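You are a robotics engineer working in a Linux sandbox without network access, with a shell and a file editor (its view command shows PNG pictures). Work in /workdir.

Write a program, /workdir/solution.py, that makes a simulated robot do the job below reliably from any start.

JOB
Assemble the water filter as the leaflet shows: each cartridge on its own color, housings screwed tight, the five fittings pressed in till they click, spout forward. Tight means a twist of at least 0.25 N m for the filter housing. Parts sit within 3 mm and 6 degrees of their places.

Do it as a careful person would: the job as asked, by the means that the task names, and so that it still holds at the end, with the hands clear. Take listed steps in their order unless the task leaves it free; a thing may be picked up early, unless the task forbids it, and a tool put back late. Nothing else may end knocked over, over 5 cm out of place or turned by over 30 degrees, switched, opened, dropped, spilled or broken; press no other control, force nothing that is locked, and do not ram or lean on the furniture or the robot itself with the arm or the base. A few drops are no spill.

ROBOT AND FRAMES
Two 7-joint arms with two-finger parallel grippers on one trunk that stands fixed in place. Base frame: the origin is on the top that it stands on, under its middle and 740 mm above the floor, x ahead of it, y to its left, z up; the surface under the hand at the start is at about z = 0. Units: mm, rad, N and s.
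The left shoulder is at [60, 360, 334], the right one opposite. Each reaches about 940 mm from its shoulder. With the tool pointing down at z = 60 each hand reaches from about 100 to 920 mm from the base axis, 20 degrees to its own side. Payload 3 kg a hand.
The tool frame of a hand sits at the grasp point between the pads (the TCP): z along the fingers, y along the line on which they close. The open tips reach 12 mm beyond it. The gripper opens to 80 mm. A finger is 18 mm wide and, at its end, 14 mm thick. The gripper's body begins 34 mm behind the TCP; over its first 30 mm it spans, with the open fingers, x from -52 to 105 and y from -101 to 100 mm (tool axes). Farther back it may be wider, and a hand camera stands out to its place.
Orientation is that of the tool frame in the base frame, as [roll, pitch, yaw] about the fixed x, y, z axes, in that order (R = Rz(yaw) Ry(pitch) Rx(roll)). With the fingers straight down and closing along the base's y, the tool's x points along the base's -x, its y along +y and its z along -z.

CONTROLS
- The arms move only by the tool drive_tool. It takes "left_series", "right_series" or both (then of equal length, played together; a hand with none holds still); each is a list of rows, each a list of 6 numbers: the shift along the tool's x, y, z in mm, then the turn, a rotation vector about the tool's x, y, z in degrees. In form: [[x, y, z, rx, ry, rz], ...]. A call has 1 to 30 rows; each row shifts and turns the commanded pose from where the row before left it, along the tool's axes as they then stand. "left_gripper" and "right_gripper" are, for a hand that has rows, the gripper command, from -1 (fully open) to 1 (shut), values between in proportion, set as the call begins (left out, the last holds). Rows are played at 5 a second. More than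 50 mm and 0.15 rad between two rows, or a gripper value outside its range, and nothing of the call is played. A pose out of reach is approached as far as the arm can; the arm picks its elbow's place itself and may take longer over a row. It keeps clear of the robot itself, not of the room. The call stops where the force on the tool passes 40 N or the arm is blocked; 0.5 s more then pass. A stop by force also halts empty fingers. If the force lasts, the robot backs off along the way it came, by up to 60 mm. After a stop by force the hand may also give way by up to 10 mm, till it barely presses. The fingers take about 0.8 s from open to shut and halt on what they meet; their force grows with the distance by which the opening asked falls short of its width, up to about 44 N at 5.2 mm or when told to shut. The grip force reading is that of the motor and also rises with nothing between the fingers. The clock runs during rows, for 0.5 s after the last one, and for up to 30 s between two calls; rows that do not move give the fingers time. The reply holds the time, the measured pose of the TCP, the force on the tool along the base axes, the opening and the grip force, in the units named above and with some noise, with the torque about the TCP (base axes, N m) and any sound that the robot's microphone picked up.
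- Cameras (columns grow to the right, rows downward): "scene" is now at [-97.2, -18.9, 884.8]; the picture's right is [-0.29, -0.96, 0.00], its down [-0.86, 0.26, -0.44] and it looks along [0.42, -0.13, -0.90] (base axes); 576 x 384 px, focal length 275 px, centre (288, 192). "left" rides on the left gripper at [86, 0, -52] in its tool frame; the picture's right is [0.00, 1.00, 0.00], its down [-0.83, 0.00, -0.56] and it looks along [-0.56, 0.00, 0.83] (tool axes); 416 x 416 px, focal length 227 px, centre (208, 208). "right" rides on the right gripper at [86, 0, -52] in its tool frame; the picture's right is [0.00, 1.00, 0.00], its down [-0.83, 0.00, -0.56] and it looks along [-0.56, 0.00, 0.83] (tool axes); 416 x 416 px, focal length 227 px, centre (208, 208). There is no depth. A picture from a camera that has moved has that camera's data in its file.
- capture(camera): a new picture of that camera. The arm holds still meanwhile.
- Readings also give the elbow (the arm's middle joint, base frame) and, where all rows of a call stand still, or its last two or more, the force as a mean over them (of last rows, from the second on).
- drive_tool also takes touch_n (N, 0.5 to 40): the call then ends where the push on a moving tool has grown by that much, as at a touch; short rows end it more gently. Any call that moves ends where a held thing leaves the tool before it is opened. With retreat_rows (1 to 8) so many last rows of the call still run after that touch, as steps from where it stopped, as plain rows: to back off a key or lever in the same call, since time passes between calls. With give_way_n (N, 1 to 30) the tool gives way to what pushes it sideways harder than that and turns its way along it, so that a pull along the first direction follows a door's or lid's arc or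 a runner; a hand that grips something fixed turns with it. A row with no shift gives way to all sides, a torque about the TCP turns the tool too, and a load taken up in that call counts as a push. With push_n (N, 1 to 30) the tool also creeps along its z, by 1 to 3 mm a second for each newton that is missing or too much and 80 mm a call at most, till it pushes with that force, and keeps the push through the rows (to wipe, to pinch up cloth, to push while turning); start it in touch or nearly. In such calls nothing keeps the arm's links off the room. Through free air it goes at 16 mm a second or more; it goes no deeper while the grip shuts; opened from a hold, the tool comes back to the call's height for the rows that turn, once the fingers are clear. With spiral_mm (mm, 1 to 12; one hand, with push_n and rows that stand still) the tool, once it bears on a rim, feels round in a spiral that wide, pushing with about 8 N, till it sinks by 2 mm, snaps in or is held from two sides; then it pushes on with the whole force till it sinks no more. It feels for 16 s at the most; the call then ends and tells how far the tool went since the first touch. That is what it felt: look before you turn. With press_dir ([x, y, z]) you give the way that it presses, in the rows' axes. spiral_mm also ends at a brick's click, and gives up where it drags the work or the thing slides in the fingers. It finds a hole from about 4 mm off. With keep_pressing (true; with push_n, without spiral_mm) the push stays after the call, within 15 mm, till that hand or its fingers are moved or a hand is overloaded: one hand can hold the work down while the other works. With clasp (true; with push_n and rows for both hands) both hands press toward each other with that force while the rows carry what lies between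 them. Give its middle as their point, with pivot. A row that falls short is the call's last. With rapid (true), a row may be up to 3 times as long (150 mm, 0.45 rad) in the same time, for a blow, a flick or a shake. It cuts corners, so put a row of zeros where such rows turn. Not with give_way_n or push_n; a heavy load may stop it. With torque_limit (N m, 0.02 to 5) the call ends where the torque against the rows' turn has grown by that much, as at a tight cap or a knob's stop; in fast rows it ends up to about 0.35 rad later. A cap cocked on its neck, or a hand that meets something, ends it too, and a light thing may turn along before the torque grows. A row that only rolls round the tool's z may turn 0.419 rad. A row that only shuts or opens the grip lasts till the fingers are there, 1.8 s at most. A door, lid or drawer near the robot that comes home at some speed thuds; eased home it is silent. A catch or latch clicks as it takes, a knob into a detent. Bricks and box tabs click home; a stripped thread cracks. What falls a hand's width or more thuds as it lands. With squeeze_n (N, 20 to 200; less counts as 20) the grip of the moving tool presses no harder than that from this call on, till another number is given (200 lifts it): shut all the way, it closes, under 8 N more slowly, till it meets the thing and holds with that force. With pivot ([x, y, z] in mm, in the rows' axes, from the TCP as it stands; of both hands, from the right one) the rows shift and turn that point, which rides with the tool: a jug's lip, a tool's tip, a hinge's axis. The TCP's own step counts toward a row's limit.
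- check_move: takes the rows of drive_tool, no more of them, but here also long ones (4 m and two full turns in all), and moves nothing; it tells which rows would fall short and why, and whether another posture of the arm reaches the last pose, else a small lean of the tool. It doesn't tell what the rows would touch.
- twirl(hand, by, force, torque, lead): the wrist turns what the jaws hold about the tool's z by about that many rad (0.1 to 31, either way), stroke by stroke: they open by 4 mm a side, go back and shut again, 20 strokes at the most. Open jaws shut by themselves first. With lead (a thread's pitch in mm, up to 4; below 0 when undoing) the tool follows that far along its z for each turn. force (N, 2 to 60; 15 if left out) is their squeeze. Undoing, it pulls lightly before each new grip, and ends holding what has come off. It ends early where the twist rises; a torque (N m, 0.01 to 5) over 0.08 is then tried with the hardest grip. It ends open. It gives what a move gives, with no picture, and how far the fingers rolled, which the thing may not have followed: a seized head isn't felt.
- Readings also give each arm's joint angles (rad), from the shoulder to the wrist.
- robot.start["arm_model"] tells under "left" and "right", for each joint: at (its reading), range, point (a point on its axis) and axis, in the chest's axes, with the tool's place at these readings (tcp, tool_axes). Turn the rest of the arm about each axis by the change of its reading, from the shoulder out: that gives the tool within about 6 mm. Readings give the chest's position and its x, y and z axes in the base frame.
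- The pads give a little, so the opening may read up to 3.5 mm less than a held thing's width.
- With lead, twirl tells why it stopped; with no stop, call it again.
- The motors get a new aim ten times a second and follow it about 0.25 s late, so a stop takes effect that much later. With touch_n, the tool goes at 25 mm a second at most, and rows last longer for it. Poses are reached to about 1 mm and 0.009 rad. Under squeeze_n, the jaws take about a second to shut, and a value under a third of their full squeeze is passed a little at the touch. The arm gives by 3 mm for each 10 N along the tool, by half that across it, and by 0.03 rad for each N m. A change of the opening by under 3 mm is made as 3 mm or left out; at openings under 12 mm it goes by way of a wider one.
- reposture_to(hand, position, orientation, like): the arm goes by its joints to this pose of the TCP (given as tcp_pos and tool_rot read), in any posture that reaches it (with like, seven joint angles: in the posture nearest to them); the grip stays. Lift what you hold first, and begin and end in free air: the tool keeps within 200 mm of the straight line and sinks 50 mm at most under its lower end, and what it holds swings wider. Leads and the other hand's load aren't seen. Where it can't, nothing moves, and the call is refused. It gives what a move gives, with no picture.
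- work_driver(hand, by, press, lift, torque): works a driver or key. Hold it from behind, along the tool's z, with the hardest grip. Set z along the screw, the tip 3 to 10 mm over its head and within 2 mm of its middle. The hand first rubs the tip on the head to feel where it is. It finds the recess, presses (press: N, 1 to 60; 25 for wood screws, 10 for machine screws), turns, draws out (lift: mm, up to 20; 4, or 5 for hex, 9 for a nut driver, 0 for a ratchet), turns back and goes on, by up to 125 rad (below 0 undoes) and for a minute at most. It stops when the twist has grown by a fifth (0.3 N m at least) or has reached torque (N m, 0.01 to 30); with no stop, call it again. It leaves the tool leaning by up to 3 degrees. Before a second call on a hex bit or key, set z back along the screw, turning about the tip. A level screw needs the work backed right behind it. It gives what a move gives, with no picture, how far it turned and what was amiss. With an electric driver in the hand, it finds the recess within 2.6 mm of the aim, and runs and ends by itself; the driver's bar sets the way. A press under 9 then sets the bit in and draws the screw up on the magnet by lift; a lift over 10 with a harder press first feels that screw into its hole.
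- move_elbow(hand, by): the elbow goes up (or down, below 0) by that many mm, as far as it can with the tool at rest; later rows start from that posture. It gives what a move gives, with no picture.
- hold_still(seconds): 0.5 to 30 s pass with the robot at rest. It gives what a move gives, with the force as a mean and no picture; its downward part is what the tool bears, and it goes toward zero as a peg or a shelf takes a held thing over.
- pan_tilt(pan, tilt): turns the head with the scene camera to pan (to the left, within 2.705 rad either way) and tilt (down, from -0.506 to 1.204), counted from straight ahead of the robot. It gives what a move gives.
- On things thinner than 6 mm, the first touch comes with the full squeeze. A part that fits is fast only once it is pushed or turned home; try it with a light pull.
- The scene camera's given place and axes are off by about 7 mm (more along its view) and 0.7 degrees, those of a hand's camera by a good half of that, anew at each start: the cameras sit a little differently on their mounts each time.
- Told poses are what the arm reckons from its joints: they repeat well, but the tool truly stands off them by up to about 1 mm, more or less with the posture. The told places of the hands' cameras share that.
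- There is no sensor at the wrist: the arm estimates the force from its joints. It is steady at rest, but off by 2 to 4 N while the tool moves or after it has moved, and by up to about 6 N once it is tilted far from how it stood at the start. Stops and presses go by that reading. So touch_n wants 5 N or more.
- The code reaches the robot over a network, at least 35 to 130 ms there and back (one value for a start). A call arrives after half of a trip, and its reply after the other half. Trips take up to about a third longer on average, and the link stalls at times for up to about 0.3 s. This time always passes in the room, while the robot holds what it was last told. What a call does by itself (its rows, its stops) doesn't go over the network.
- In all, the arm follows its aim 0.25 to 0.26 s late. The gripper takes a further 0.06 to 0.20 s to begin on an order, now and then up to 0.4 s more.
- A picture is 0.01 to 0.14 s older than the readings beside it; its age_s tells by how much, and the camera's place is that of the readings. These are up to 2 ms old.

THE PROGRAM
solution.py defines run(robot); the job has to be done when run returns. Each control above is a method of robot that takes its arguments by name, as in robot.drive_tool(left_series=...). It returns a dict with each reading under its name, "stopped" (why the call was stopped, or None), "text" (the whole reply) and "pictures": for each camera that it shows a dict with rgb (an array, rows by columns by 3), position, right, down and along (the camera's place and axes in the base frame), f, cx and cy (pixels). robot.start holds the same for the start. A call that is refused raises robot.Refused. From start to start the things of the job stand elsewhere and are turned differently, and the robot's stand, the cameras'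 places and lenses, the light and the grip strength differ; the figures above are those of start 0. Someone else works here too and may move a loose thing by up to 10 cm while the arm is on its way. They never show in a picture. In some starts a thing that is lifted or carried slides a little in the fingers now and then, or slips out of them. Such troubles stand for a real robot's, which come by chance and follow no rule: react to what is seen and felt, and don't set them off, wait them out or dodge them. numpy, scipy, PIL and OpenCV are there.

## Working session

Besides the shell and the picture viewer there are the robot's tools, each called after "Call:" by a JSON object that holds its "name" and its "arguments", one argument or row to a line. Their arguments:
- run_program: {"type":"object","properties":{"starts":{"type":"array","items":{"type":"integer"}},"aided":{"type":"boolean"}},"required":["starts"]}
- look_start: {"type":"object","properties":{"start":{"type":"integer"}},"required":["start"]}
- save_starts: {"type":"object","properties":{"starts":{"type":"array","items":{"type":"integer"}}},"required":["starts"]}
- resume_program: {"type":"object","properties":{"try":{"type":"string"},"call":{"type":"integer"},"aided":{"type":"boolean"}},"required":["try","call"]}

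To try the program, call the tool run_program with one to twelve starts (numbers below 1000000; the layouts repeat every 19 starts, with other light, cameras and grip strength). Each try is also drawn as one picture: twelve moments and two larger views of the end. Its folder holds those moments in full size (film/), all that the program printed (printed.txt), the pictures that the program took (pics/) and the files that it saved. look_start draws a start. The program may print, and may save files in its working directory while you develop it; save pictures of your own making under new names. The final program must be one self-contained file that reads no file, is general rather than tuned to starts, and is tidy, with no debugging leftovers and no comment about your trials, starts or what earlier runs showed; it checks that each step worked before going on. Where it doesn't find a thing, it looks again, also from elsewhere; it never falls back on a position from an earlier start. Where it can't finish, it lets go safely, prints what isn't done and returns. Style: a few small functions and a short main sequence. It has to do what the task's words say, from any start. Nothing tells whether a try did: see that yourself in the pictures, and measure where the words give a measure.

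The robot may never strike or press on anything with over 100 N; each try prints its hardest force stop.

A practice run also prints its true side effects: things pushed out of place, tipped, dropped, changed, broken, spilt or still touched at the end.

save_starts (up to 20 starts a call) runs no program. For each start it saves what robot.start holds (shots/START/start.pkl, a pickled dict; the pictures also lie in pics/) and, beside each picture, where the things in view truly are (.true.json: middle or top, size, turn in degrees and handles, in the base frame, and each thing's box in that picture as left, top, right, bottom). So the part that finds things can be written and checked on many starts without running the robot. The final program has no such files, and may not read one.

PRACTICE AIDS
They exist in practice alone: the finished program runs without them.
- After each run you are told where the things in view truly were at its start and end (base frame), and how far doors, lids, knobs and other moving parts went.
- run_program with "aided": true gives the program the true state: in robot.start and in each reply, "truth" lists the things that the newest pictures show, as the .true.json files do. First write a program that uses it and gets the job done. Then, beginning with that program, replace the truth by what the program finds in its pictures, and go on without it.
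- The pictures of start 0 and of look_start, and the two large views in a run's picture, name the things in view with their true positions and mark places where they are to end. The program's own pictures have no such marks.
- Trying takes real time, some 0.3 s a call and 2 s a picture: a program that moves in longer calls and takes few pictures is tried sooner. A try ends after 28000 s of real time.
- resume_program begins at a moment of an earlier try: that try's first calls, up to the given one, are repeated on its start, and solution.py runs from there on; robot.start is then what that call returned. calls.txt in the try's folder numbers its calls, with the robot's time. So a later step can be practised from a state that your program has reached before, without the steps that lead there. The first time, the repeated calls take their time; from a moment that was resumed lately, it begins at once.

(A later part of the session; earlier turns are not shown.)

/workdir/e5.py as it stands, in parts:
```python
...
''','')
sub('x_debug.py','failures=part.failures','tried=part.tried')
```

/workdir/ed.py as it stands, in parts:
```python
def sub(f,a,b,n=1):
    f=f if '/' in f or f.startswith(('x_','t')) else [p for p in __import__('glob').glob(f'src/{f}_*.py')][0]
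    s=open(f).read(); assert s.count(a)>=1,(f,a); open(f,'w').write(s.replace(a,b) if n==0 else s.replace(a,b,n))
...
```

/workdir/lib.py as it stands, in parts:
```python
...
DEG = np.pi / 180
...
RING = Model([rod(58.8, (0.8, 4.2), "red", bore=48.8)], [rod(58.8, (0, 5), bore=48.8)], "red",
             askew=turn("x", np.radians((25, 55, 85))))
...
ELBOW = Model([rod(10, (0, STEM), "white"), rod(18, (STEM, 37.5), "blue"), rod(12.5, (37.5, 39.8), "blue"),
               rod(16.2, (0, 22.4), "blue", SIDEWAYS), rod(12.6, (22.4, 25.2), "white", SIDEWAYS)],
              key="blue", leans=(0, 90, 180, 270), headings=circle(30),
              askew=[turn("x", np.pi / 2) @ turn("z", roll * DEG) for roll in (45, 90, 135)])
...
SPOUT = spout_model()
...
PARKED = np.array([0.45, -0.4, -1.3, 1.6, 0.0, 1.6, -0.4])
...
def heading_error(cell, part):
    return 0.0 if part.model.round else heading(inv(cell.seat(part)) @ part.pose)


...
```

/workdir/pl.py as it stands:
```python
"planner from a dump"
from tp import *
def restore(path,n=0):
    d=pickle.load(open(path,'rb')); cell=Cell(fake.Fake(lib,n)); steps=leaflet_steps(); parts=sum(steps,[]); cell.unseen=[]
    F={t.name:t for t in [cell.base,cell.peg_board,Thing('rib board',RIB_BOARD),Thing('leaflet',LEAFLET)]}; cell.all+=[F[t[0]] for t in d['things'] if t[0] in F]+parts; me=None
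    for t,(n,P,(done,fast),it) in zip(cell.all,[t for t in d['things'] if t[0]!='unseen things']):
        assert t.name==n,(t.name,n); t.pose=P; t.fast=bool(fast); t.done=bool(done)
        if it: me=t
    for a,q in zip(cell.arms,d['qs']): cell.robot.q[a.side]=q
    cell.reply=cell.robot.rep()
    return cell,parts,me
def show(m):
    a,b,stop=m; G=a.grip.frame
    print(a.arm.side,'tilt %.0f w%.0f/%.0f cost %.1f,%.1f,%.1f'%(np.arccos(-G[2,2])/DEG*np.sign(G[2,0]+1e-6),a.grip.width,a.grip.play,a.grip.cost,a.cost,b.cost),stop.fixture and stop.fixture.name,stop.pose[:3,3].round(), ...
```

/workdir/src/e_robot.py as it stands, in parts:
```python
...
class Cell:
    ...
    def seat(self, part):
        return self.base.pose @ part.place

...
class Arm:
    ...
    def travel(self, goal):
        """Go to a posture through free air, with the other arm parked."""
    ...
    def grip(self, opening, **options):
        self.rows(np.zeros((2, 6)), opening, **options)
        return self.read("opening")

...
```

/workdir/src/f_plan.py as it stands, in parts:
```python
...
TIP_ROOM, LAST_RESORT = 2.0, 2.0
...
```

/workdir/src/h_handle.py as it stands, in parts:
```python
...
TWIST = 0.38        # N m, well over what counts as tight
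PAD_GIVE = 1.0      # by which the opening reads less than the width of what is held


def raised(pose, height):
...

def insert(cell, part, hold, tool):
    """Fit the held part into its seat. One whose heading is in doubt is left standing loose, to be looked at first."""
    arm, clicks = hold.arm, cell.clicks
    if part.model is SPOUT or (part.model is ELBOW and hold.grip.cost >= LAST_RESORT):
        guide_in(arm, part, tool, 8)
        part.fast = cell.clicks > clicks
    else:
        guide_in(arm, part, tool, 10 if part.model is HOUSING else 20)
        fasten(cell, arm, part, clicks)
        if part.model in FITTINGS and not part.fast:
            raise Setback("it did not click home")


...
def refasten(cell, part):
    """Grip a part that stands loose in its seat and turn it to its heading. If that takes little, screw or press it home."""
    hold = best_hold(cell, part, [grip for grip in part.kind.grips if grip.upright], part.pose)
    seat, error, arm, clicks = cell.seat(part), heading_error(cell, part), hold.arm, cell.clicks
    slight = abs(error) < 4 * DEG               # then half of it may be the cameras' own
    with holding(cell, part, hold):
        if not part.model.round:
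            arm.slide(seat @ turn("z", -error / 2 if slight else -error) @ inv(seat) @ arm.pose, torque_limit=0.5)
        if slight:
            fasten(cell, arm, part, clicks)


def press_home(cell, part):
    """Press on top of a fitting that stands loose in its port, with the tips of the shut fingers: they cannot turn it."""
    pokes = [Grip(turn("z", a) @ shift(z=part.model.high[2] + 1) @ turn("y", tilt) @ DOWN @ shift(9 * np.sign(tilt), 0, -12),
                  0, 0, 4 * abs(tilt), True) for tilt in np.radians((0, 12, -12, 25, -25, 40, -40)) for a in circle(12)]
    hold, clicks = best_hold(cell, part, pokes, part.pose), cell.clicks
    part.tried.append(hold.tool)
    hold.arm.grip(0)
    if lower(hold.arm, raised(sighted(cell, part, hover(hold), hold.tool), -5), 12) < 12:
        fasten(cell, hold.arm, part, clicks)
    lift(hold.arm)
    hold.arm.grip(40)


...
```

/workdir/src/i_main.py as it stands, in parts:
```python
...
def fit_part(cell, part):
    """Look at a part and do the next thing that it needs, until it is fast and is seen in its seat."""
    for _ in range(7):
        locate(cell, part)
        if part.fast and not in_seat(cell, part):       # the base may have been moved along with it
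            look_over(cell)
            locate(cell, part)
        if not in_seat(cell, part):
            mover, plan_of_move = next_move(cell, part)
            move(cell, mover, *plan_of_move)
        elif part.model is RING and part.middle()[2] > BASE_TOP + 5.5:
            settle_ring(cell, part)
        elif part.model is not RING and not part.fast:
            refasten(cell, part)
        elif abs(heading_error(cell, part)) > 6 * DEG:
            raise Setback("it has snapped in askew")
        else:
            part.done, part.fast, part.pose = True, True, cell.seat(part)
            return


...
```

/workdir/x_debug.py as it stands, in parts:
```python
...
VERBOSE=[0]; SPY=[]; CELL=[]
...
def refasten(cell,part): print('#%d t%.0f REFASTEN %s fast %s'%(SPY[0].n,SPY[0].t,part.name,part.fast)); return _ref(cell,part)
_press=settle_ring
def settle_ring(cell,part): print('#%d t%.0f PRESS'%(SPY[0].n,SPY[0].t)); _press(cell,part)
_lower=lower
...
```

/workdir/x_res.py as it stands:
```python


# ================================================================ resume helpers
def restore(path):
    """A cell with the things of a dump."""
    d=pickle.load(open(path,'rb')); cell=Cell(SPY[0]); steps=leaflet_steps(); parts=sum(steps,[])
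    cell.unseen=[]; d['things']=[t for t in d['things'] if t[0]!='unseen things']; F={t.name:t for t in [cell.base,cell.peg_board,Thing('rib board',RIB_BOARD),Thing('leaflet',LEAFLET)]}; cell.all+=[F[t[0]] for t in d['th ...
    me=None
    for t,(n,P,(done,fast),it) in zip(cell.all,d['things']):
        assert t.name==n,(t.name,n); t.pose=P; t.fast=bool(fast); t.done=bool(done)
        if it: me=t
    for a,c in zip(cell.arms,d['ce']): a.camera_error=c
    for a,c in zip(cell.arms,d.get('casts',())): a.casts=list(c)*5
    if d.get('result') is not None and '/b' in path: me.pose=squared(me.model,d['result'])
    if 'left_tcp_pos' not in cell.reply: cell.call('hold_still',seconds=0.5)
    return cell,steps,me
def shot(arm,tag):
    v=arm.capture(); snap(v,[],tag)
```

```bash
cd /workdir && cat src/e_*.py src/f_*.py
```

```text
# ---------------------------------------------------------------- moving the arms

INNER = np.array([170, 400])                    # how far from the middle of the work parts are best kept, along x and y


class Thing:
    def __init__(self, name, model, pose=None):
        self.name, self.model, self.pose = name, model, pose
        self.mirages = []                       # spots where it seemed to be from afar, but not clearly from close by

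    def middle(self):
        return apply(self.pose, self.model.middle[None])[0]


class Cell:
    """The robot with its latest readings, and everything that is known to stand around it."""

    def __init__(self, robot):
        self.robot, self.reply, self.clicks = robot, robot.start, 0
        self.arms = [Arm(self, side) for side in ("left", "right")]
        self.pedestals = [Thing("pedestal", PEDESTAL, shift(60, y)) for y in (360, -360)]
        self.all = [Thing("pole", POLE, shift())] + self.pedestals
        self.base, self.peg_board = Thing("filter base", BASE), Thing("peg board", PEG_BOARD)
        self.unseen = [Thing("unseen things", UNSEEN, shift())]     # kept clear of until all things are found

    @property
    def things(self):
        """The things whose places are known."""
        return [thing for thing in self.all if thing.pose is not None]

    @contextlib.contextmanager
    def supposing(self, poses):
        """Take things to be at other poses for a while."""
        real = {thing: thing.pose for thing in poses}
        try:
            for thing, pose in poses.items():
                thing.pose = pose
            yield
        finally:
            for thing, pose in real.items():
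                thing.pose = pose

    def seat(self, part):
        return self.base.pose @ part.place

    def at_seat(self, thing):
        return isinstance(thing, Part) and thing.pose is not None and norm(thing.pose[:2, 3] - self.seat(thing)[:2, 3]) < 20

    def place(self, thing, pose):
        """Take a thing to stand at this pose; the filter base takes along the parts that are at their seats."""
        for part in list(filter(self.at_seat, self.all)) if thing is self.base else []:
            part.pose = pose @ inv(thing.pose) @ part.pose
        thing.pose = pose

    def peg_holes(self):
        return [self.peg_board.pose @ shift(*at, BAR_TOP - STEM) for at in PEG_HOLES]

    def off_centre(self, points):
        """How far points are from the middle of the work, along x and along y."""
        return np.abs(points[..., :2] - (380, 0 if self.base.pose is None else self.base.pose[1, 3]))

    def call(self, control, **arguments):
        try:
            self.reply = getattr(self.robot, control)(**arguments)
        except self.robot.Refused as refusal:
            raise Refusal(f"{control} was refused: {refusal}")
        self.clicks += any(sound in self.reply["text"] for sound in ("snap", "click"))
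        for arm in (arm for arm in self.arms if arm.held):
            arm.held.pose = arm.pose @ arm.in_hand
            if arm.read("opening") < 1 or "left the tool" in self.reply["text"]:
                arm.drop()
                raise Setback("it slipped out of the fingers")
        return self.reply

    def distance(self, balls, skip=()):
        """How far each ball is from the table and the things on it."""
        skip = list(skip) + [arm.held for arm in self.arms]
        gaps = [t.model.distance(t.pose, balls) for t in self.things + self.unseen if t not in skip]
        return np.min(gaps + [balls[..., 2] - balls[..., 3]], 0)


def ball_gap(a, b):
    return (norm(a[..., :, None, :3] - b[..., None, :, :3]) - a[..., :, None, 3] - b[..., None, :, 3]).min((-1, -2))


def straight(a, b, step=20.0, angle=0.1):
    """Poses along the straight line from a to b, a itself left out."""
    d = difference(a, b)
    n = int(max(norm(d[:3]) / step, norm(d[3:]) / angle)) + 1
    return [a @ small_motion(d * i / n) for i in range(1, n + 1)]


class Arm:
    def __init__(self, cell, side):
        self.cell, self.side, self.kin = cell, side, Kinematics(side)
        self.camera_error, self.casts = np.zeros(6), []
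        self.held, self.in_hand = None, None    # the part in the hand, and its pose in the tool's frame
        self.ceiling = 0.0                      # the height from which the hand last came down

    def read(self, name):
        return np.array(self.cell.reply[f"{self.side}_{name}"], float)

    @property
    def q(self):
        return self.read("joint angles")

    @property
    def pose(self):
        T = shift(*self.read("tcp_pos"))
        T[:3, :3] = Rotation.from_euler("xyz", self.read("tool_rot")).as_matrix()
        return T

    @property
    def other(self):
        return next(arm for arm in self.cell.arms if arm is not self)

    def outline(self):
        hand = hand_balls(self.read("opening"))
        return np.vstack([hand, move_balls(self.in_hand, self.held.kind.balls)]) if self.held else hand

    def room(self, q, hand, other_q=PARKED, skip=()):
        """The free room round the links and round the hand, for each posture."""
        links, hand = self.kin.balls(q, hand)
        fixed = np.vstack(self.other.kin.balls(other_q, PALM_BALLS[::4]))
        ends = np.concatenate([links[..., 14:, :], hand[..., ::3, :]], -2)
        robot = np.minimum(np.minimum(ball_gap(links, fixed), ball_gap(ends, fixed) - 20), ball_gap(ends, links[..., :7, :]) - 15)
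        return np.minimum(self.cell.distance(links[..., 3:, :], skip).min(-1), robot), self.cell.distance(hand, skip).min(-1)

    def way_is_free(self, a, b, hand, fence):
        """Whether the joints can go straight from a to b. The room asked for grows away from the two ends."""
        way = np.linspace(a, b, int(effort(a, b) / 0.04) + 3)
        tcp = self.kin.tool(way)[:, :3, 3]
        if (self.cell.off_centre(tcp) > fence).any():
            return False
        room = np.minimum(*self.room(way, hand, self.other.q))
        needed = np.minimum(*(room[end] + np.maximum(norm(tcp - tcp[end]) - 30, 0) / 12 for end in (0, -1)))
        return (room > np.minimum(needed, 26) - 4).all()

    def way_out(self, q, hand):
        """Postures that lead from q up into the open, in growing steps."""
        way = [q]
        for step in (0.02, 0.03, 0.05, 0.07, 0.1, 0.15, 0.2):
            near = np.clip(way[-1] + RNG.normal(0, step, (80, 7)), JOINT_LOW + 0.11, JOINT_HIGH - 0.11)
            room = np.minimum(*self.room(near, hand, self.other.q))
            way.append(near[(room + self.kin.tool(near)[:, 2, 3] / 10 - 3 * strain(near)).argmax()])
        return way[1:]

    def route(self, goal):
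        """Postures to pass through on a free way to the goal.

        If possible, the way is short and low, and takes a held part no nearer to the table's edges than it has to.
        """
        hand, needed = self.outline(), self.cell.off_centre(self.kin.tool(np.array([self.q, goal]))[:, :3, 3]).max(0)
        fences = [np.maximum(needed, INNER) + 15] * 2 * bool(self.held) + [np.inf] * 4
        for fence, scatter in zip(fences, (0.2, 0.3, 0.3, 0.6, 0.3, 0.6)):
            if self.way_is_free(self.q, goal, hand, fence):
                return [goal]
            ends = np.array([self.q, goal, PARKED] + self.way_out(self.q, hand) + self.way_out(goal, hand))
            blends = ends[RNG.integers(len(ends), size=(400, 2))].mean(1) + RNG.normal(0, scatter, (400, 7))
            blends = blends[(self.cell.off_centre(self.kin.tool(blends)[:, :3, 3]) < fence).all(1)]
            blends = blends[(np.minimum(*self.room(blends, hand, self.other.q)) > 28) & (joint_room(blends) > 0.15)]
            nodes = np.vstack([ends, blends[np.argsort(self.kin.tool(blends)[:, 2, 3] + RNG.uniform(0, 600, len(blends)))[:50]]])
            toll = 0.3 + 2 * ramp(self.kin.tool(nodes)[:, 2, 3], 300, 900)
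            cost = effort(nodes[:, None], nodes) + toll[:, None] + toll
            path = cheapest_path(cost, lambda a, b: cost[a, b] * self.way_is_free(nodes[a], nodes[b], hand, fence), 400)
            if path:
                return nodes[path[1:]]
        raise Setback("there is no free way for the arm")

    def reposture(self, q):
        """Take a posture close by, by the joints or else by the tool's rows. Returns False if the arm was stopped."""
        poses = self.kin.tool(np.linspace(self.q, q, 4))
        try:
            return not self.cell.call("reposture_to", hand=self.side, position=poses[-1, :3, 3].tolist(), like=q.tolist(),
                                      orientation=Rotation.from_matrix(poses[-1, :3, :3]).as_euler("xyz").tolist())["stopped"]
        except Refusal:
            return all(self.slide(pose, touch_n=15) for pose in poses[1:])

    def swing(self, goal):
        """Move the joints straight to a posture, in short legs: on a long one the robot may choose a way of its own.

        Returns False if the arm has strayed from that line.
        """
        way = np.linspace(self.q, goal, int(effort(self.q, goal) / (0.45 if self.held else 0.9)) + 2)
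        for before, q in zip(way, way[1:]):
            if not self.reposture(q):
                self.reposture(before)
                raise Setback("the arm was stopped on its way")
            links = self.kin.balls(np.array([self.q, q]), PALM_BALLS)[0]
            if norm(links[0] - links[1])[2:].max() > 90:
                return False
        return True

    def travel(self, goal):
        """Go to a posture through free air, with the other arm parked."""
        self.ceiling = 0.0
        if goal is not PARKED and effort(self.other.q, PARKED) > 0.4:
            self.other.travel(PARKED)
        for _ in range(3):
            if all(self.swing(q) for q in self.route(goal)):
                return
        raise Setback("the arm does not take the planned posture")

    def rows(self, rows, opening=None, **options):
        if opening is not None:
            options[f"{self.side}_gripper"] = float(1 - opening / 40)
        return self.cell.call("drive_tool", **{f"{self.side}_series": np.asarray(rows, float).tolist()}, **options)

    def slide(self, goal, step=25.0, **options):
        """Move the tool along a straight line. Returns False if it was stopped on the way or fell short."""
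        poses = [self.pose] + straight(self.pose, goal, step)
        rows = [difference(a, b) / (1, 1, 1, DEG, DEG, DEG) for a, b in zip(poses, poses[1:])]
        stopped = any(self.rows(rows[i:i + 30], **options)["stopped"] for i in range(0, len(rows), 30))
        return not stopped and norm(self.pose[:3, 3] - goal[:3, 3]) < 18

    def grip(self, opening, **options):
        self.rows(np.zeros((2, 6)), opening, **options)
        return self.read("opening")

    def carry(self, part, in_hand):
        self.held, self.in_hand, part.pose = part, in_hand, self.pose @ in_hand

    def drop(self):
        """Take the held part to lie under where it was last."""
        part, self.held = self.held, None
        spot = part.middle()[:2]
        part.pose = part.model.set_down(np.eye(4), np.r_[spot, floor_under(spot[None], self.cell.things)])

    def let_go(self, opening):
        self.held = None
        self.grip(opening)

    def capture(self):
        return View(self.cell.robot.capture(camera=self.side)["pictures"][self.side], self)


# ---------------------------------------------------------------- planning how a part gets to its seat

# upright: fit for putting the part onto a peg or into a hole; doubt: by how much the opening may differ from the width;
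# back: how far the open hand has to draw back before it can go up past the part (such a grip leaves the heading in doubt)
Grip = namedtuple("Grip", "frame width play cost upright doubt back", defaults=[5, 0])
Hold = namedtuple("Hold", "cost arm grip tool rise q")       # q: the posture at rise mm above the tool's pose
Stop = namedtuple("Stop", "pose cost fixture")               # fixture: the thing that takes the part, if it is not set down
TIP_ROOM, LAST_RESORT = 2.0, 2.0
PEDESTAL_MARGIN = 15                                         # nearer than that, the robot does not let its hand go


def tip_reach(tilt):
    """How far the finger tips reach below the TCP when the hand leans about its closing line."""
    return 12 * abs(np.cos(tilt)) + 9 * abs(np.sin(tilt))


def side_grips(width, height, tilts, cost=0.0, upright=True, lying=np.inf, top=np.inf, frame=np.eye(4), play=10):
    """Grips across a part at a height, with the hand leaning from the part's axis by the tilts, to either side.

    lying is the height of the axis when the part lies, top the part's length: with them the grips are
    moved so that the tips clear the table when the part lies or stands on its head.
    """
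    grips = []
    for tilt in sorted({sign * t * DEG for t in tilts for sign in (1, -1)}):
        aside = max(tip_reach(np.pi / 2 - tilt) + TIP_ROOM - lying, 0) * (abs(tilt) > 35 * DEG)
        z = min(height, top - tip_reach(tilt) - TIP_ROOM) if abs(tilt) > 115 * DEG else height
        grips.append(Grip(frame @ shift(np.sign(tilt) * aside, 0, z) @ turn("y", tilt) @ DOWN, width, play,
                          cost + 0.5 * min(abs(tilt), 1.5), upright and abs(tilt) < 80 * DEG))
    return grips


def end_grips(model, lying):
    """Grips from end to end of a lying fitting."""
    return [Grip(shift(max(tip_reach(tilt) + TIP_ROOM + 1 - lying, 0), 0, model.middle[2]) @ turn("z", tilt) @ turn("x", flip)
                 @ turn("y", -np.pi / 2), model.high[2], 10, LAST_RESORT, False)
            for flip in (np.pi / 2, -np.pi / 2) for tilt in np.radians((-40, -20, 0, 20, 40))]


def pinches(part):
    """Grips from any side on a part as it lies, good enough to get it out of a tight spot."""
    hull, grips = part.model.hull, []
    skin = apply(part.pose, np.vstack([np.linspace(*corners(piece).reshape(2, -1, 3), 12).reshape(-1, 3) for piece in hull]))
    body = apply(part.pose, np.vstack([apply(piece.frame, np.outer(spread(5), (0, 0, piece.half[2]))) for piece in hull]))
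    spots = [np.median(body, 0)]
    for spot in body:
        spots += [spot] * int(norm(spots - spot).min() > 24)
    for spot, yaw in itertools.product(spots, circle(24)):
        across = shift(*spot[:2]) @ turn("z", yaw)
        x, y, _ = apply(inv(across), skin).T
        y = y[(np.abs(x) < 14) & (np.abs(y) < 45)]
        width, deepest = np.ptp(y), max(skin[:, 2].min() + TIP_ROOM, spot[2] - 14)
        for tilt, up in itertools.product(np.radians((-30, 0, 30)), (0, 4, 9)) if width < 73 else []:
            tool = across @ shift(0, y.min() + width / 2, deepest + tip_reach(tilt) + up) @ turn("y", tilt) @ DOWN
            grips.append(Grip(inv(part.pose) @ tool, width, 6, 2 * LAST_RESORT + up / 2 + width / 10, False, 80))
    return grips


def fitting_grips(model, lying, head, neck):
    """The grips of a round fitting; head and neck are each a width and a height."""
    return (side_grips(*head, ANY_TILT, lying=lying, top=model.high[2])
            + side_grips(*neck, (60, 75, 90, 110, 130), LAST_RESORT, False, lying) + end_grips(model, lying))


def ring_grips():
    """Grips on a ring's wall, and by its faces for when it stands on edge."""
    wall = [grip for tilt in (0, 15, 35) for side in (1, -1)
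            for grip in side_grips(5, tip_reach(tilt * DEG) + 1, [tilt], min(tilt / 8, 1.9), frame=shift(y=26.9 * side), play=7)]
    return wall + [Grip(shift(0, 31 * side, 2.5) @ turn("x", side * np.pi / 2), 5, 8, LAST_RESORT, False) for side in (1, -1)]


def with_narrow(grips):
    """The grips, and each again with the fingers opened less, for tight spots."""
    return grips + [grip._replace(play=5, cost=grip.cost + LAST_RESORT) for grip in grips]


class Kind:
    """How a kind of part is handled.

    stops are the leans at which it may be set down, each with its risk; above is how high over its seat
    the hand takes it before it is screwed on or let go, and rim how much higher it may get caught.
    round_grips are those that fit at any turn about the axis of a part that is not round as a whole.
    """

    def __init__(self, model, grips, stops, above=0.0, rim=STEM, reversible=False, round_grips=()):
        self.model, self.above, self.rim, self.reversible, self.balls = model, above, rim, reversible, body_balls(model)
        self.stops = [(turn("x", angle * DEG), risk) for angle, risk in stops.items()]
        self.grips, self.round_grips = with_narrow(grips), with_narrow(list(round_grips))
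        self.symmetries = turn("z", circle(24 if model.round else 1))
        if reversible:
            self.symmetries = np.vstack([self.symmetries, shift(z=model.high[2]) @ turn("x", np.pi) @ self.symmetries])


ANY_TILT = (0, 10, 20, 32, 45, 60, 75, 90, 110, 135, 149)
RING_KIND = Kind(RING, ring_grips(), {0: 0, 60: 3}, 17.5, 0)
HOUSING_KIND = Kind(HOUSING, side_grips(35, 103, [0]) + side_grips(35, 105, (25, 45, 55), 1.0, False)
                    + side_grips(35, 101, (75, 90), 1.0, False) + side_grips(56, 79, (45, 55), 0, False)
                    + side_grips(56, 70, (70, 90), 0, False, 11) + side_grips(56, 25, [110], 0, False, 11)
                    + side_grips(56, 9, [130], 0, False), {0: 0, 90: 1}, 6, 3.3)
CARTRIDGE_KINDS = {paint: Kind(model, side_grips(37.3, 63, (0, 15, 30)) + side_grips(37.3, 63, (45, 60, 75, 90), upright=False),
                               {0: 0, 90: 1}, 0, PEG_TOP - BASE_TOP, True) for paint, model in CARTRIDGES.items()}
GAUGE_KIND = Kind(GAUGE, fitting_grips(GAUGE, 19, (37.7, 30), (37.7, 20)), {55: 0, 90: 1, 103: 2, 180: 0})
KNOB_KIND = Kind(KNOB, fitting_grips(KNOB, 14.6, (29.2, 26), (29.2, 15)), {90: 0, 104: 1, 180: 0})
STOPPER_KIND = Kind(STOPPER, fitting_grips(STOPPER, 9, (21.7, 28), (18, 14)), {82: 0, 104: 1, 180: 1})
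ELBOW_KIND = Kind(ELBOW, [grip for a in (np.pi / 2, -np.pi / 2)
                          for grip in side_grips(34.2, 30.5, ANY_TILT, lying=9, top=39.8, frame=shift(8.1) @ turn("z", a))]
                  + [grip for a in (0, np.pi)
                     for grip in side_grips(18, 30.5, (45, 60, 90), LAST_RESORT, lying=9, frame=turn("z", a))],
                  {90: 0, 270: 0, 104: 1, 256: 1},
                  round_grips=side_grips(18, 9.5, (65, 90, 115), LAST_RESORT, False, 9) + end_grips(ELBOW, 9))
SPOUT_KIND = Kind(SPOUT, side_grips(8.6, 94, (0, 15, 30), frame=turn("z", np.pi)) + side_grips(8.6, 94, (0, 15, 30), 1.3)
                  + side_grips(8.6, 80, (45, 60, 75), 0.6)
                  + [grip for bend in SPOUT.hull[5::3]
                     for grip in side_grips(8.6, 0, [90], 12, False, 6, frame=bend.frame @ turn("z", np.pi / 2))],
                  {90: 3, 270: 3},
                  round_grips=[grip._replace(back=18) for grip in side_grips(19.4, 32, (55, 65, 90), 8, lying=8.5)
                               + side_grips(8.6, 60, (60, 75, 90), 9, lying=6) + side_grips(9.6, 0, [90], 12, False, 8.5)])


class Part(Thing):
    def __init__(self, name, kind, place):
        super().__init__(name, kind.model)
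        self.kind, self.place = kind, place     # place: its seat in the frame of the filter base
        self.fast = False                       # felt to be home
        self.done = False                       # also seen to be home
        self.tried = []                         # the tool poses at which it was handled so far

    def grips(self):
        """Its kind's grips, the round ones turned so that the fingers close level as it lies, or as it would lie."""
        upward = np.arctan2(self.pose[2, 1], self.pose[2, 0]) if np.sin(lean(self.pose)) > 0.3 else np.pi / 2
        levels = turn("z", upward + circle(2))
        return self.kind.grips + [grip._replace(frame=level @ grip.frame) for grip in self.kind.round_grips for level in levels]

    def tries(self, tool):
        return sum(norm(difference(tool, earlier) / (15, 15, 15, 0.3, 0.3, 0.3)) < 1 for earlier in self.tried)


def way_down(arm, part, grip, pose, tool, q):
    """From how high the hand comes down to a tool pose, its posture up there, and the cost of that way; or None."""
    hand, rises = hand_balls(grip.width + grip.play), np.arange(20, 175, 12)
    balls = move_balls(shift(z=rises) @ tool, np.vstack([hand, move_balls(inv(grip.frame), part.kind.balls)]))
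    gaps = arm.cell.distance(balls, [part])
    gaps[:, :len(hand)] = np.minimum(gaps[:, :len(hand)], part.model.distance(pose, balls[:, :len(hand)]))
    room = np.minimum(gaps.min(1) // 1, 15) * (rises > 40)
    top = room.argmax()
    if room[top] < 8 or gaps[:top + 1, :len(hand)].min() < 0.3:
        return None
    way = arm.kin.follow(q, shift(z=rises[:top + 1]) @ tool)
    gap = arm.room(way, hand[:1], skip=[part])[0].min() if len(way) > top else 0
    return (rises[top], way[-1], 15 - room[top] + strain(way[-1]) / 2 + 6 * ramp(gap, 28, 12)) if gap > 10 else None


def find_hold(arm, part, grip, pose, any_side=True):
    """The best way for an arm to come straight down to a grip on the part at this pose, or None."""
    cell, hand = arm.cell, hand_balls(grip.width + grip.play)
    tools = pose @ part.kind.symmetries[:None if any_side else 1] @ grip.frame
    tools = tools[(lean(tools) > 95 * DEG) & (move_balls(tools, hand) @ (0, 0, 1, -1) > 0.5).all(-1)]
    if not len(tools) or norm(pose[:3, 3] - arm.kin.shoulder[:3, 3]) > 950:
        return None
    balls = move_balls(shift(z=np.array([0, 6, 20, 45])[:, None]) @ tools, hand)
    room, pose = cell.distance(balls, [part]).min(-1), pose @ shift(*grip.back * grip.frame[:3, 2])
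    leeway = np.min([PEDESTAL.distance(pedestal.pose, balls[0]) for pedestal in cell.pedestals], (0, 2)) - PEDESTAL_MARGIN
    free = (room.min(0) > 0.3) & (leeway > 0) & (part.model.distance(pose, balls).min((0, 2)) > 0.3)
    options = []
    for tool, gap in zip(tools[free], np.minimum(room[1:].min(0), leeway)[free]):
        if part.tries(tool) < 2:
            q = arm.kin.postures(tool, 0.09)
            low_camera = ramp((tool @ CAMERA_MOUNT)[2, 3] - tool[2, 3], 40, -20)
            cost = strain(q) + 3 * ramp(gap, 8, 0) + 3 * part.tries(tool) + 1.5 * low_camera
            options += [(cost[i], tool, q[i]) for i in np.argsort(cost)[:24:3]]
    options = sorted(options, key=lambda option: option[0])[:60]
    if not options:
        return None
    room = arm.room(np.array([q for _, _, q in options]), hand[:1], skip=[part])[0]
    options = [(cost + 2 * ramp(gap, 35, 10), tool, q) for (cost, tool, q), gap in zip(options, room) if gap > 10]
    for cost, tool, q in sorted(options, key=lambda option: option[0])[:6]:
        if way := way_down(arm, part, grip, pose, tool, q):
            return Hold(cost + way[2], arm, grip, tool, *way[:2])
    return None


def free_spots(cell, part, count=14):
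    """Level spots with room for the part and for a hand, as (x, y, z) with a cost each."""
    spots = np.mgrid[110:FAR_END:10, -590:600:10].reshape(2, -1).T + (0, cell.base.pose[1, 3])
    floor = floor_under(spots, cell.things).reshape(61, -1)
    steps = cv2.morphologyEx(floor, cv2.MORPH_GRADIENT, np.ones((3, 3))) > 1
    low, tall = ((cell.distance(np.c_[spots, np.full((len(spots), 2), (z, 0))], [part]) < gap).reshape(floor.shape)
                 for z, gap in ((16, 4.5), (80, 9)))
    low[-1] = low[:, 0] = low[:, -1] = True
    level, room, hand_room = (10 * cv2.distanceTransform(np.uint8(~mask), cv2.DIST_L2, 5).ravel() for mask in (steps, low, tall))
    cost = 2 * ramp(room - part.model.radius, 70, 15) + 3 * ramp(hand_room, 190, 80) + norm(spots - cell.base.pose[:2, 3]) / 400
    cost += sum(2 * ramp(norm(spots - arm.kin.shoulder[:2, 3]), 330, 200) for arm in cell.arms)
    cost += 3 * ramp(cell.off_centre(spots), INNER, INNER + (70, 140)).max(1)
    cost[(level < 0.8 * part.model.radius + 8) | (room < part.model.radius + 15)] = np.inf
    found = []
    while len(found) < count and np.isfinite(cost.min()):
        best = cost.argmin()
        found.append((np.r_[spots[best], floor.flat[best]], cost[best]))
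        cost[norm(spots - spots[best]) < 70] = np.inf
    return found


def stopovers(cell, part, turns):
    """Where the part can be left to be gripped anew: on free spots in these turns, and a fitting also in the peg board."""
    stops = [Stop(pose, cost + risk, None) for spot, cost in free_spots(cell, part) for rest, risk in turns for pose in
             part.model.set_down(turn("z", circle(1 if part.model.round and abs(rest[2, 2]) > 0.99 else 8)) @ rest, spot)]
    for hole in cell.peg_holes() if part.model in FITTINGS else []:
        if cell.distance(move_balls(hole, ball_grid([0], [0], [25], 5)), [part, cell.peg_board]) > 15:
            stops += [Stop(hole @ turn("z", a), 1.5, cell.peg_board) for a in circle(1 if part.model.round else 12)]
    return stops


def first_move(cell, part, stops, grips, exits=None):
    """The first move on the cheapest way from stops[0] to stops[1]: the holds at its two ends, and the stop that it leads to.

    The graph's nodes are the stops and the ways of holding the part; each hold is an edge between the two.
    With exits, the way may end at any of the further stops, at those costs.
    """
    poses, n, holds = np.array([stop.pose for stop in stops]), len(stops), {}
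    holders = [(arm, grip) for arm in cell.arms for grip in grips]
    risks, fixtures = np.array([stop.cost for stop in stops]), np.array([stop.fixture is not None for stop in stops])
    floors = floor_under(poses[:, :2, 3], cell.things) * ~fixtures

    def true_cost(a, b):
        i, j = min(a, b), max(a, b)
        if j < n:
            return exits[j - 2]
        if (i, j) not in holds:
            holds[i, j] = find_hold(holders[j - n][0], part, holders[j - n][1], poses[i])
        return 2 + holds[i, j].cost + (holds[i, j].grip.cost + risks[i]) / 2 if holds[i, j] else 0

    cost = np.zeros((n + len(holders),) * 2)
    for j, (arm, grip) in enumerate(holders, n):
        if grip.cost < LAST_RESORT or true_cost(0, j):
            up = np.einsum("pi,sij->psj", poses[:, 2], part.kind.symmetries @ grip.frame)
            hand = hand_balls(grip.width + grip.play)
            lowest = (up[..., :3] @ hand[:, :3].T + up[..., 3:] - hand[:, 3]).min(-1)
            away = norm(poses[:, :2, 3] - arm.kin.shoulder[:2, 3])
            possible = ((lowest > floors[:, None]) & (up[..., 2] < -0.1)).any(1) & (away < 850) & (grip.upright | ~fixtures)
            cost[:n, j] = possible * (3 + (grip.cost + risks) / 2 + ramp(np.abs(away - 520), 120, 300))
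            cost[0, j], cost[1, j] = true_cost(0, j), exits is None and not grip.back and cost[1, j] and true_cost(1, j)
    if exits is not None:
        cost[1, 2:n] = exits
    path = cheapest_path(cost, true_cost, 800)
    if not path:
        raise Setback("no way of gripping it was found")
    return holds[0, path[1]], holds[path[2], path[1]], stops[path[2]]


def plan(cell, part):
    """The next move that takes the part toward its seat."""
    ends = [Stop(part.pose, 0, None), Stop(shift(z=part.kind.above) @ cell.seat(part), 0, cell.base)]
    return first_move(cell, part, ends + stopovers(cell, part, part.kind.stops), part.grips())


def plan_aside(cell, part, space):
    """A move that takes the part out of a space (given as balls) to a free place."""
    as_it_lies = [(shift(*-part.pose[:3, 3]) @ part.pose, 0)]
    stops = stopovers(cell, part, part.kind.stops if part.model in (SPOUT, RING) else as_it_lies)
    gaps = np.array([part.model.distance(stop.pose, space).min() for stop in stops])
    grips = part.grips() + (pinches(part) if part.model.radius < 29 or np.sin(lean(part.pose)) > 0.5 else [])
    exits = (gaps > 4) * (0.1 + 4 * ramp(gaps, 40, 12) + 3 * ramp(gaps, 12, 4))
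    return first_move(cell, part, [Stop(part.pose, 0, None)] * 2 + stops, grips, exits)


def plan_out(cell, part):
    """A move that takes the part out of the tight spot that it is in."""
    return plan_aside(cell, part, np.r_[part.middle(), 40][None])


def space_of(hold):
    """Balls round the arm and the hand as they come down to a hold."""
    links, hand = hold.arm.kin.balls(hold.q, hand_balls(hold.grip.width + hold.grip.play))
    return np.vstack([np.vstack([links, hand]) - (0, 0, drop, 0) for drop in np.linspace(0, hold.rise, 4)])
```

```bash
cd /workdir && cat src/g_*.py && cat ed.py build.py par.sh && cat mc2.py
```

```text
# ---------------------------------------------------------------- finding things

FOUND = 0.2         # the least match at which a thing counts as seen
SURE = 0.33         # a match so good that no other place needs to be looked at


def camera_pose(point, yaw, slant, distance, roll=0.0):
    """The tool pose from which the hand's camera looks at a point, at a slant from the vertical."""
    camera = shift(*point) @ turn("z", yaw) @ turn("y", np.pi - slant) @ turn("z", np.pi / 2 + roll) @ shift(z=-distance)
    return camera @ inv(CAMERA_MOUNT)


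def free_postures(choices):
    """The arms and postures for some (cost, arm, tool pose) that are free and in reach, the better ones first."""
    choices = sorted(choices, key=lambda choice: choice[0])
    for first in range(0, len(choices), 200):
        options = []
        for cost, arm, tool in choices[first:first + 200]:
            q = arm.kin.postures(tool, 0.15)
            costs = cost + strain(q) + effort(q, arm.q) / 2 + (effort(arm.other.q, PARKED) > 0.4)
            options += [(costs[i], arm, q[i]) for i in np.argsort(costs)[:12:4]]
        for _, arm, q in sorted(options, key=lambda option: option[0]):
            if min(arm.room(q, arm.outline())) > 22:
                yield arm, q


def take_picture(choices):
    for arm, q in itertools.islice(free_postures(choices), 0, 16, 4):
        with contextlib.suppress(Setback):
            arm.travel(q)
            return arm.capture()
    raise Setback("there is no free place to look from")


def look(cell, thing, distance, slants, arms=None):
    """Pictures of a thing from different sides, one for each slant (in degrees)."""
    point, views = thing.middle(), []
    for wanted in slants:
        choices = []
        for yaw, off, further in itertools.product(circle(12), (0, -15, -30), (0, 60, 140, 260)):
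            tools = np.array([camera_pose(point, yaw, (wanted + off) * DEG, distance + further, roll) for roll in circle(4)])
            ray = (tools[0] @ CAMERA_MOUNT)[:3, 3] - point
            sight = cell.distance(np.c_[point + np.linspace(0.07, 1, 24)[:, None] * ray, np.zeros(24)], [thing]).min()
            alike = sum(ramp(-ray @ view.camera[:3, 2] / norm(ray), 0.5, 1) for view in views)
            cost = 5 * ramp(sight, 10, -2) + 6 * alike - off / 12 + further / 60 + np.array([0, 1.5, 2, 1.5])
            free = cell.distance(move_balls(tools, PALM_BALLS[::3])).min(-1) > 22
            choices += [(cost[i], arm, tools[i]) for i in np.flatnonzero(free) for arm in arms or cell.arms]
        views.append(take_picture(choices))
    return views


def survey(cell, scatter=40):
    """Pictures of the whole table from high up, from other places each time."""
    views = []
    for arm in sorted(cell.arms, key=lambda arm: -effort(arm.q, PARKED)):
        for y in np.sign(arm.kin.shoulder[1, 3]) * np.array([80, 300, 520]):
            point = (415, y, 0) + RNG.uniform(-scatter, scatter, 3) * (1, 1, 0)
            choices = [(abs(yaw) + up / 50, arm, camera_pose(point, yaw, 13 * DEG, 480 + up))
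                       for yaw in (0, -0.5, 0.5) for up in (0, 50)]
            views.append(take_picture(choices))
    return views


def best_place(cell, thing, views, extent=None):
    """How well and where the pictures show a thing: near its last place or, with extent, anywhere that far round it."""
    model = thing.model
    others = [other for other in cell.things if other is not thing and not (thing is cell.base and cell.at_seat(other))]
    centre = thing.middle() if thing.pose is not None else np.array([390, 0 if cell.base.pose is None else cell.base.pose[1, 3]])
    best = (0, None)
    if isinstance(thing, Part):
        places = [cell.seat(thing)] + (cell.peg_holes() if model in FITTINGS else [])
        places = [place for place in places if (extent or norm(place[:2, 3] - centre[:2]) < model.radius)
                  and overlap(model, place, [other for other in others if isinstance(other, Part)]) < 3]
        if places:
            score, pose = search_at(model, views, others, places)
            best = (score + 0.2 * (score > FOUND / 2) * (thing.fast or (model is SPOUT and score > FOUND)), pose)
    if extent:
        return search(model, views, others, centre, extent, best, thing.mirages)
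    return search_near(model, views, others, centre, higher(best, polish(model, thing.pose, views, others, 4)))


def refit(cell, thing, views, play, reaches):
    """Fit a thing to new pictures, from its known pose on. Returns how well it matches before and after, and the pose."""
    others = [other for other in neighbours(thing.model, thing.pose, cell.things) if other is not thing]
    pose = fit(thing.model, thing.pose, views, reaches, play, others=others)
    return [match(thing.model, p[None], views, others=others, partly=True)[0, 0] for p in (thing.pose, pose)], pose


def follow_base(cell, views):
    """The filter base is light: take note if the pictures show that it has shifted."""
    (before, after), pose = refit(cell, cell.base, views, FLAT, (10, 5, 2.5, 2))
    if after > max(before + 0.05, FOUND) and norm(apply(pose, BASE.points) - apply(cell.base.pose, BASE.points)).max() > 3:
        cell.place(cell.base, pose)


def locate(cell, part):
    """Find a part anew and closely: where it was, else round about, else anywhere on the table."""
    radius, last, best = part.model.radius, part.pose, (FOUND, None)
    for extent in (None, (170, 170), (400, 1200)):
        if extent and (last is not None or extent[0] > 200):
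            views = look(cell, part, 330 + radius, (20, 20)) if extent[0] < 200 else survey(cell)
            score, pose = best_place(cell, part, views, extent)
            if score < FOUND / (1 + bool(part.mirages)):
                continue
            part.pose = pose
        if part.pose is not None:
            views = look(cell, part, 125 + 1.2 * radius, (50, 50, 25)[:3 if part.model in FITTINGS else 2])
            if cell.at_seat(part):
                follow_base(cell, views)
            score, pose = best_place(cell, part, views)
            if score > SURE:
                best, part.mirages = (score, pose), []
                break
            best = higher(best, (score * (0.9 if extent else 1), pose))
            part.mirages += [part.middle()[:2]] * bool(extent)
            part.pose = last
    if best[1] is None:
        raise Setback("it was not found")
    part.pose = squared(part.model, levelled(part.model, best[1], cell.things))


def levelled(model, pose, things):
    """The pose of a lying model put down level, if it nearly is."""
    level = at_rest(model, pose, things)
    nearly = norm(apply(level, model.points) - apply(pose, model.points)).max() < 4
    return level if nearly and np.sin(lean(pose)) > 0.5 else pose


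def squared(model, pose):
    """The same pose of a round model, turned about its axis so that its y is level."""
    return pose @ turn("z", np.arctan2(pose[2, 1], pose[2, 0])) if model.round and np.sin(lean(pose)) > 0.05 else pose


def heading_error(cell, part):
    return 0.0 if part.model.round else heading(inv(cell.seat(part)) @ part.pose)


def in_seat(cell, part):
    """Whether a part is in its seat, though perhaps not yet home. A ring may hang askew on its neck."""
    T = inv(cell.seat(part)) @ part.pose
    x, y, z = apply(T, part.model.middle[None])[0] - apply(turn("z", heading(T)), part.model.middle[None])[0]
    askew = min(lean(T), np.pi - lean(T)) if part.kind.reversible else lean(T)
    if part.model is RING:
        return askew < 30 * DEG and np.hypot(x, y) < 9 and z < 17
    return askew < 8 * DEG and np.hypot(x, y) < 6 and z < 4 + part.kind.rim / 2 + 6 * (part.model is HOUSING)


def big_first(parts):
    return sorted(parts, key=lambda part: -part.model.radius * (part.model is not SPOUT))


def look_over(cell):
    """Look at the whole table again, and then for each loose part that doesn't show where it was."""
    views = survey(cell)
    for thing in (cell.base, cell.peg_board):
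        score, pose = best_place(cell, thing, views, (130, 130))
        if score > FOUND / 2:
            cell.place(thing, pose)
    for part in big_first(thing for thing in cell.all if isinstance(thing, Part) and not cell.at_seat(thing)):
        score, pose = (0, None) if part.pose is None else best_place(cell, part, views)
        if score < FOUND or norm(apply(pose, part.model.middle[None])[0] - part.middle()) > 12:
            with contextlib.suppress(Setback):
                locate(cell, part)


def find_furniture(cell, thing, views):
    """Find the base, a board or the leaflet, with new pictures if need be."""
    for _ in range(3):
        score, pose = best_place(cell, thing, views, (330, 640))
        if score > FOUND:
            thing.pose = pose
            return
        views[:] = survey(cell)
    raise Setback(f"the {thing.name} was not found")


def take_stock(cell, parts):
    """Find everything on the table, and calibrate the hands' cameras on the filter base."""
    cell.all += [cell.base, Thing("leaflet", LEAFLET), Thing("rib board", RIB_BOARD), cell.peg_board]
    views = survey(cell, 0)
    find_furniture(cell, cell.base, views)
    close = [view for arm in cell.arms for view in look(cell, cell.base, 260, (40, 40, 40), [arm])]
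    cell.base.pose = fit(BASE, cell.base.pose, views + close, (10, 6, 3, 2, 1, 1), FLAT, arms=cell.arms)
    for view in views:
        view.mask_hand()
    for thing in cell.all[-3:]:
        find_furniture(cell, thing, views)
    cell.all += parts
    for part in big_first(parts):
        score, pose = best_place(cell, part, views, (330, 640))
        part.pose = pose if score > FOUND else None
    cell.unseen = []


def sub(f,a,b,n=1):
    f=f if '/' in f or f.startswith(('x_','t')) else [p for p in __import__('glob').glob(f'src/{f}_*.py')][0]
    s=open(f).read(); assert s.count(a)>=1,(f,a); open(f,'w').write(s.replace(a,b) if n==0 else s.replace(a,b,n))
def func(f,name,new):
    "replace a top-level function (or a method when name starts with spaces)"
    import re,glob
    f=glob.glob(f'src/{f}_*.py')[0]; s=open(f).read(); ind=name[:len(name)-len(name.lstrip())]; name=name.strip()
    m=re.search(rf'^{ind}def {name}\(.*?\n(?=\n+{ind}\S|\n+\S|\n*\Z)',s,re.S|re.M); assert m,name
    open(f,'w').write(s[:m.start()]+new.strip('\n')+'\n'+s[m.end():])
import sys,glob
parts=sorted(glob.glob('src/[a-i]_*.py'))
src=''.join(open(p).read() for p in parts)
open('lib.py','w').write(src)
if len(sys.argv)>1: open('solution.py','w').write(src+''.join(open(p).read() for p in sys.argv[1:] if p!='-'))
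# par.sh "cmd" : runs cmd on all layouts with two processes
export OMP_NUM_THREADS=1
$1 0 2 4 6 8 10 12 14 16 18 > v/o1 2>&1 &
$1 1 3 5 7 9 11 13 15 17 > v/o2 2>&1; wait; cat v/o1 v/o2 | sort -n -s
from pl import *
lib.locate=lambda c,p:None
for kind in sys.argv[1:]:
    left=0; B=pickle.load(open(f'v/bad_{kind}.pkl','rb'))
    for f,lay,P in B:
        cell,parts,me=restore(f,lay); me.pose=P; t=time.time(); rel=me.middle()-(0,cell.base.pose[1,3],0)
        print(kind,rel.round(),'by',cell.base.pose[1,3].round(),end=' ')
        try: p,m=next_move(cell,me); print('own' if p is me else p.name,'%.0fs'%(time.time()-t),end=' '); show(m)
        except Setback: left+=1; print('NONE %.0fs'%(time.time()-t),[(t.name.split()[-1],round(float(t.model.distance(t.pose,np.c_[apply(P,me.model.points),np.zeros(len(me.model.points))],99).min()))) for t in neighbours(me.model,P,cell.things,45) if t is not me])
    print('==',kind,left,'of',len(B),flush=True)
```

```bash
cd /workdir && cat > /tmp/e.py <<'EOF'
import sys; sys.path.insert(0,'/workdir')
from ed import *
sub('h','''    if part.model is SPOUT or (part.model is ELBOW and hold.grip.cost >= LAST_RESORT):
''','''    if part.model in (SPOUT, ELBOW):
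''')
sub('h','''def insert(cell, part, hold, tool):
    """Fit the held part into its seat. One whose heading is in doubt is left standing loose, to be looked at first."""
    arm, clicks = hold.arm, cell.clicks
''','''def insert(cell, arm, part, tool):
    """Fit the held part into its seat. One whose heading matters is left standing loose, to be looked at first."""
    clicks = cell.clicks
''')
sub('h','insert(cell, part, hold, tool)','insert(cell, arm, part, tool)')
sub('h','''PAD_GIVE = 1.0      # by which the opening reads less than the width of what is held
''','''PAD_GIVE = 1.0      # by which the opening reads less than the width of what is held
SLIGHT = 4 * DEG    # an error of heading so small that half of it may be the cameras' own
''')
sub('h','''    slight = abs(error) < 4 * DEG               # then half of it may be the cameras' own
''','''    slight = abs(error) < SLIGHT
''')
sub('h','''    """Press on top of a fitting that stands loose in its port, with the tips of the shut fingers: they cannot turn it."""
''','''    """Press on top of a fitting that stands loose in its port, with the tips of the shut fingers: they cannot turn it."""
    part.pressed = True
''')
sub('f','''        self.done = False                       # also seen to be home
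''','''        self.done = False                       # also seen to be home
        self.pressed = False                    # pressing it home without a grip has been tried
''')
sub('i','''        elif part.model is not RING and not part.fast:
''','''        elif part.model is ELBOW and not (part.fast or part.pressed) and abs(heading_error(cell, part)) < SLIGHT:
            press_home(cell, part)
        elif part.model is not RING and not part.fast:
''')
sub('x_debug.py','''_press=settle_ring
''','''_poke=press_home
def press_home(cell,part): print('#%d t%.0f POKE %s'%(SPY[0].n,SPY[0].t,part.name)); return _poke(cell,part)
_press=settle_ring
''')
EOF
python3 /tmp/e.py && grep -n -i "elbow" runs/035_start86/out.txt | tail -20; cat > x_e1.py <<'EOF'
def _run(robot):
    cell,steps,part=restore('/workdir/runs/035_start86/r0622.pkl')
    VERBOSE[0]=0
    fit_part(cell,part)
    print('done',part.done)
    for a in cell.arms: a.travel(PARKED)
EOF
python3 build.py x_debug.py x_res.py x_e1.py; python3 unused.py; cat unused.py | head -20
```

```text
146:inlet elbow: it has snapped in askew
191: #919 see inlet elbow 0.60 at [259. 265.  62.] lean 0 hd 99 err [ 0.3 -0.2 -0.3] tilt 0 yaw 11 
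193:inlet elbow: it has snapped in askew
198: #947 see inlet elbow 0.74 at [259. 265.  62.] lean 0 hd 100 err [-0.2 -0.2  0.1] tilt 0 yaw 11 
200:inlet elbow: it has snapped in askew
205: #977 see inlet elbow 0.74 at [258. 265.  63.] lean 0 hd 100 err [-0.5 -0.1  0.6] tilt 0 yaw 11 
207:inlet elbow: it has snapped in askew
212: #1006 see inlet elbow 0.72 at [258. 265.  62.] lean 0 hd 101 err [-0.5 -0.3  0.4] tilt 0 yaw 11 
214:inlet elbow: it has snapped in askew
219: #1035 see inlet elbow 0.72 at [259. 265.  63.] lean 0 hd 100 err [-0.5 -0.2  0.8] tilt 0 yaw 11 
221:inlet elbow: it has snapped in askew
226: #1063 see inlet elbow 0.73 at [258. 265.  63.] lean 0 hd 100 err [-0.6 -0.3  0.6] tilt 0 yaw 11 
228:inlet elbow: it has snapped in askew
233: #1092 see inlet elbow 0.72 at [258. 265.  62.] lean 0 hd 101 err [-0.6 -0.3  0.4] tilt 0 yaw 11 
235:inlet elbow: it has snapped in askew
240: #1120 see inlet elbow 0.73 at [259. 265.  62.] lean 0 hd 100 err [-0.2 -0.5  0.1] tilt 0 yaw 11 
242:inlet elbow: it has snapped in askew
247: #1149 see inlet elbow 0.73 at [259. 265.  62.] lean 0 hd 100 err [-0.4 -0.2  0.4] tilt 0 yaw 11 
249:inlet elbow: it has snapped in askew
255:Not done: inlet elbow, filter spout
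unused def run
[]
undefined set()
import ast,re,sys,collections
src=open('lib.py').read(); T=ast.parse(src)
used=collections.Counter()
for n in ast.walk(T):
    if isinstance(n,ast.Name) and isinstance(n.ctx,ast.Load): used[n.id]+=1
    if isinstance(n,ast.Attribute) and isinstance(n.ctx,ast.Load): used[n.attr]+=1
for n in ast.walk(T):
    if isinstance(n,(ast.FunctionDef,ast.ClassDef)) and not used[n.name] and not n.name.startswith('__'): print('unused def',n.name)
    if isinstance(n,ast.Name) and isinstance(n.ctx,ast.Store) and not used[n.id] and n.id!='_': print('unused name',n.id,n.lineno)
    if isinstance(n,ast.Attribute) and isinstance(n.ctx,ast.Store) and not used[n.attr]: print('unused attr',n.attr,n.lineno)
    if isinstance(n,ast.FunctionDef):
        L={x.id for x in ast.walk(n) if isinstance(x,ast.Name) and isinstance(x.ctx,ast.Load)}
        for x in [a.arg for a in n.args.args]+[x.id for x in ast.walk(n) if isinstance(x,ast.Name) and isinstance(x.ctx,ast.Store)]:
            if x not in L and x not in('_','self'): print('unused local',n.name,x)
defs=collections.Counter(n.name for n in T.body if isinstance(n,(ast.FunctionDef,ast.ClassDef))); print([k for k,v in defs.items() if v>1])
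import builtins
known=set(dir(builtins))|{n.id for n in ast.walk(T) if isinstance(n,ast.Name) and isinstance(n.ctx,ast.Store)}|{n.name for n in ast.walk(T) if isinstance(n,(ast.FunctionDef,ast.ClassDef,ast.ExceptHandler))}|{n.arg for n in ast.walk(T) if isinstance(n,ast.arg)}|{(n.asname or n.name) for n in ast.walk(T) if isinstance(n,ast.alias)}
print('undefined',{n.id for n in ast.walk(T) if isinstance(n,ast.Name) and n.id not in known})
```

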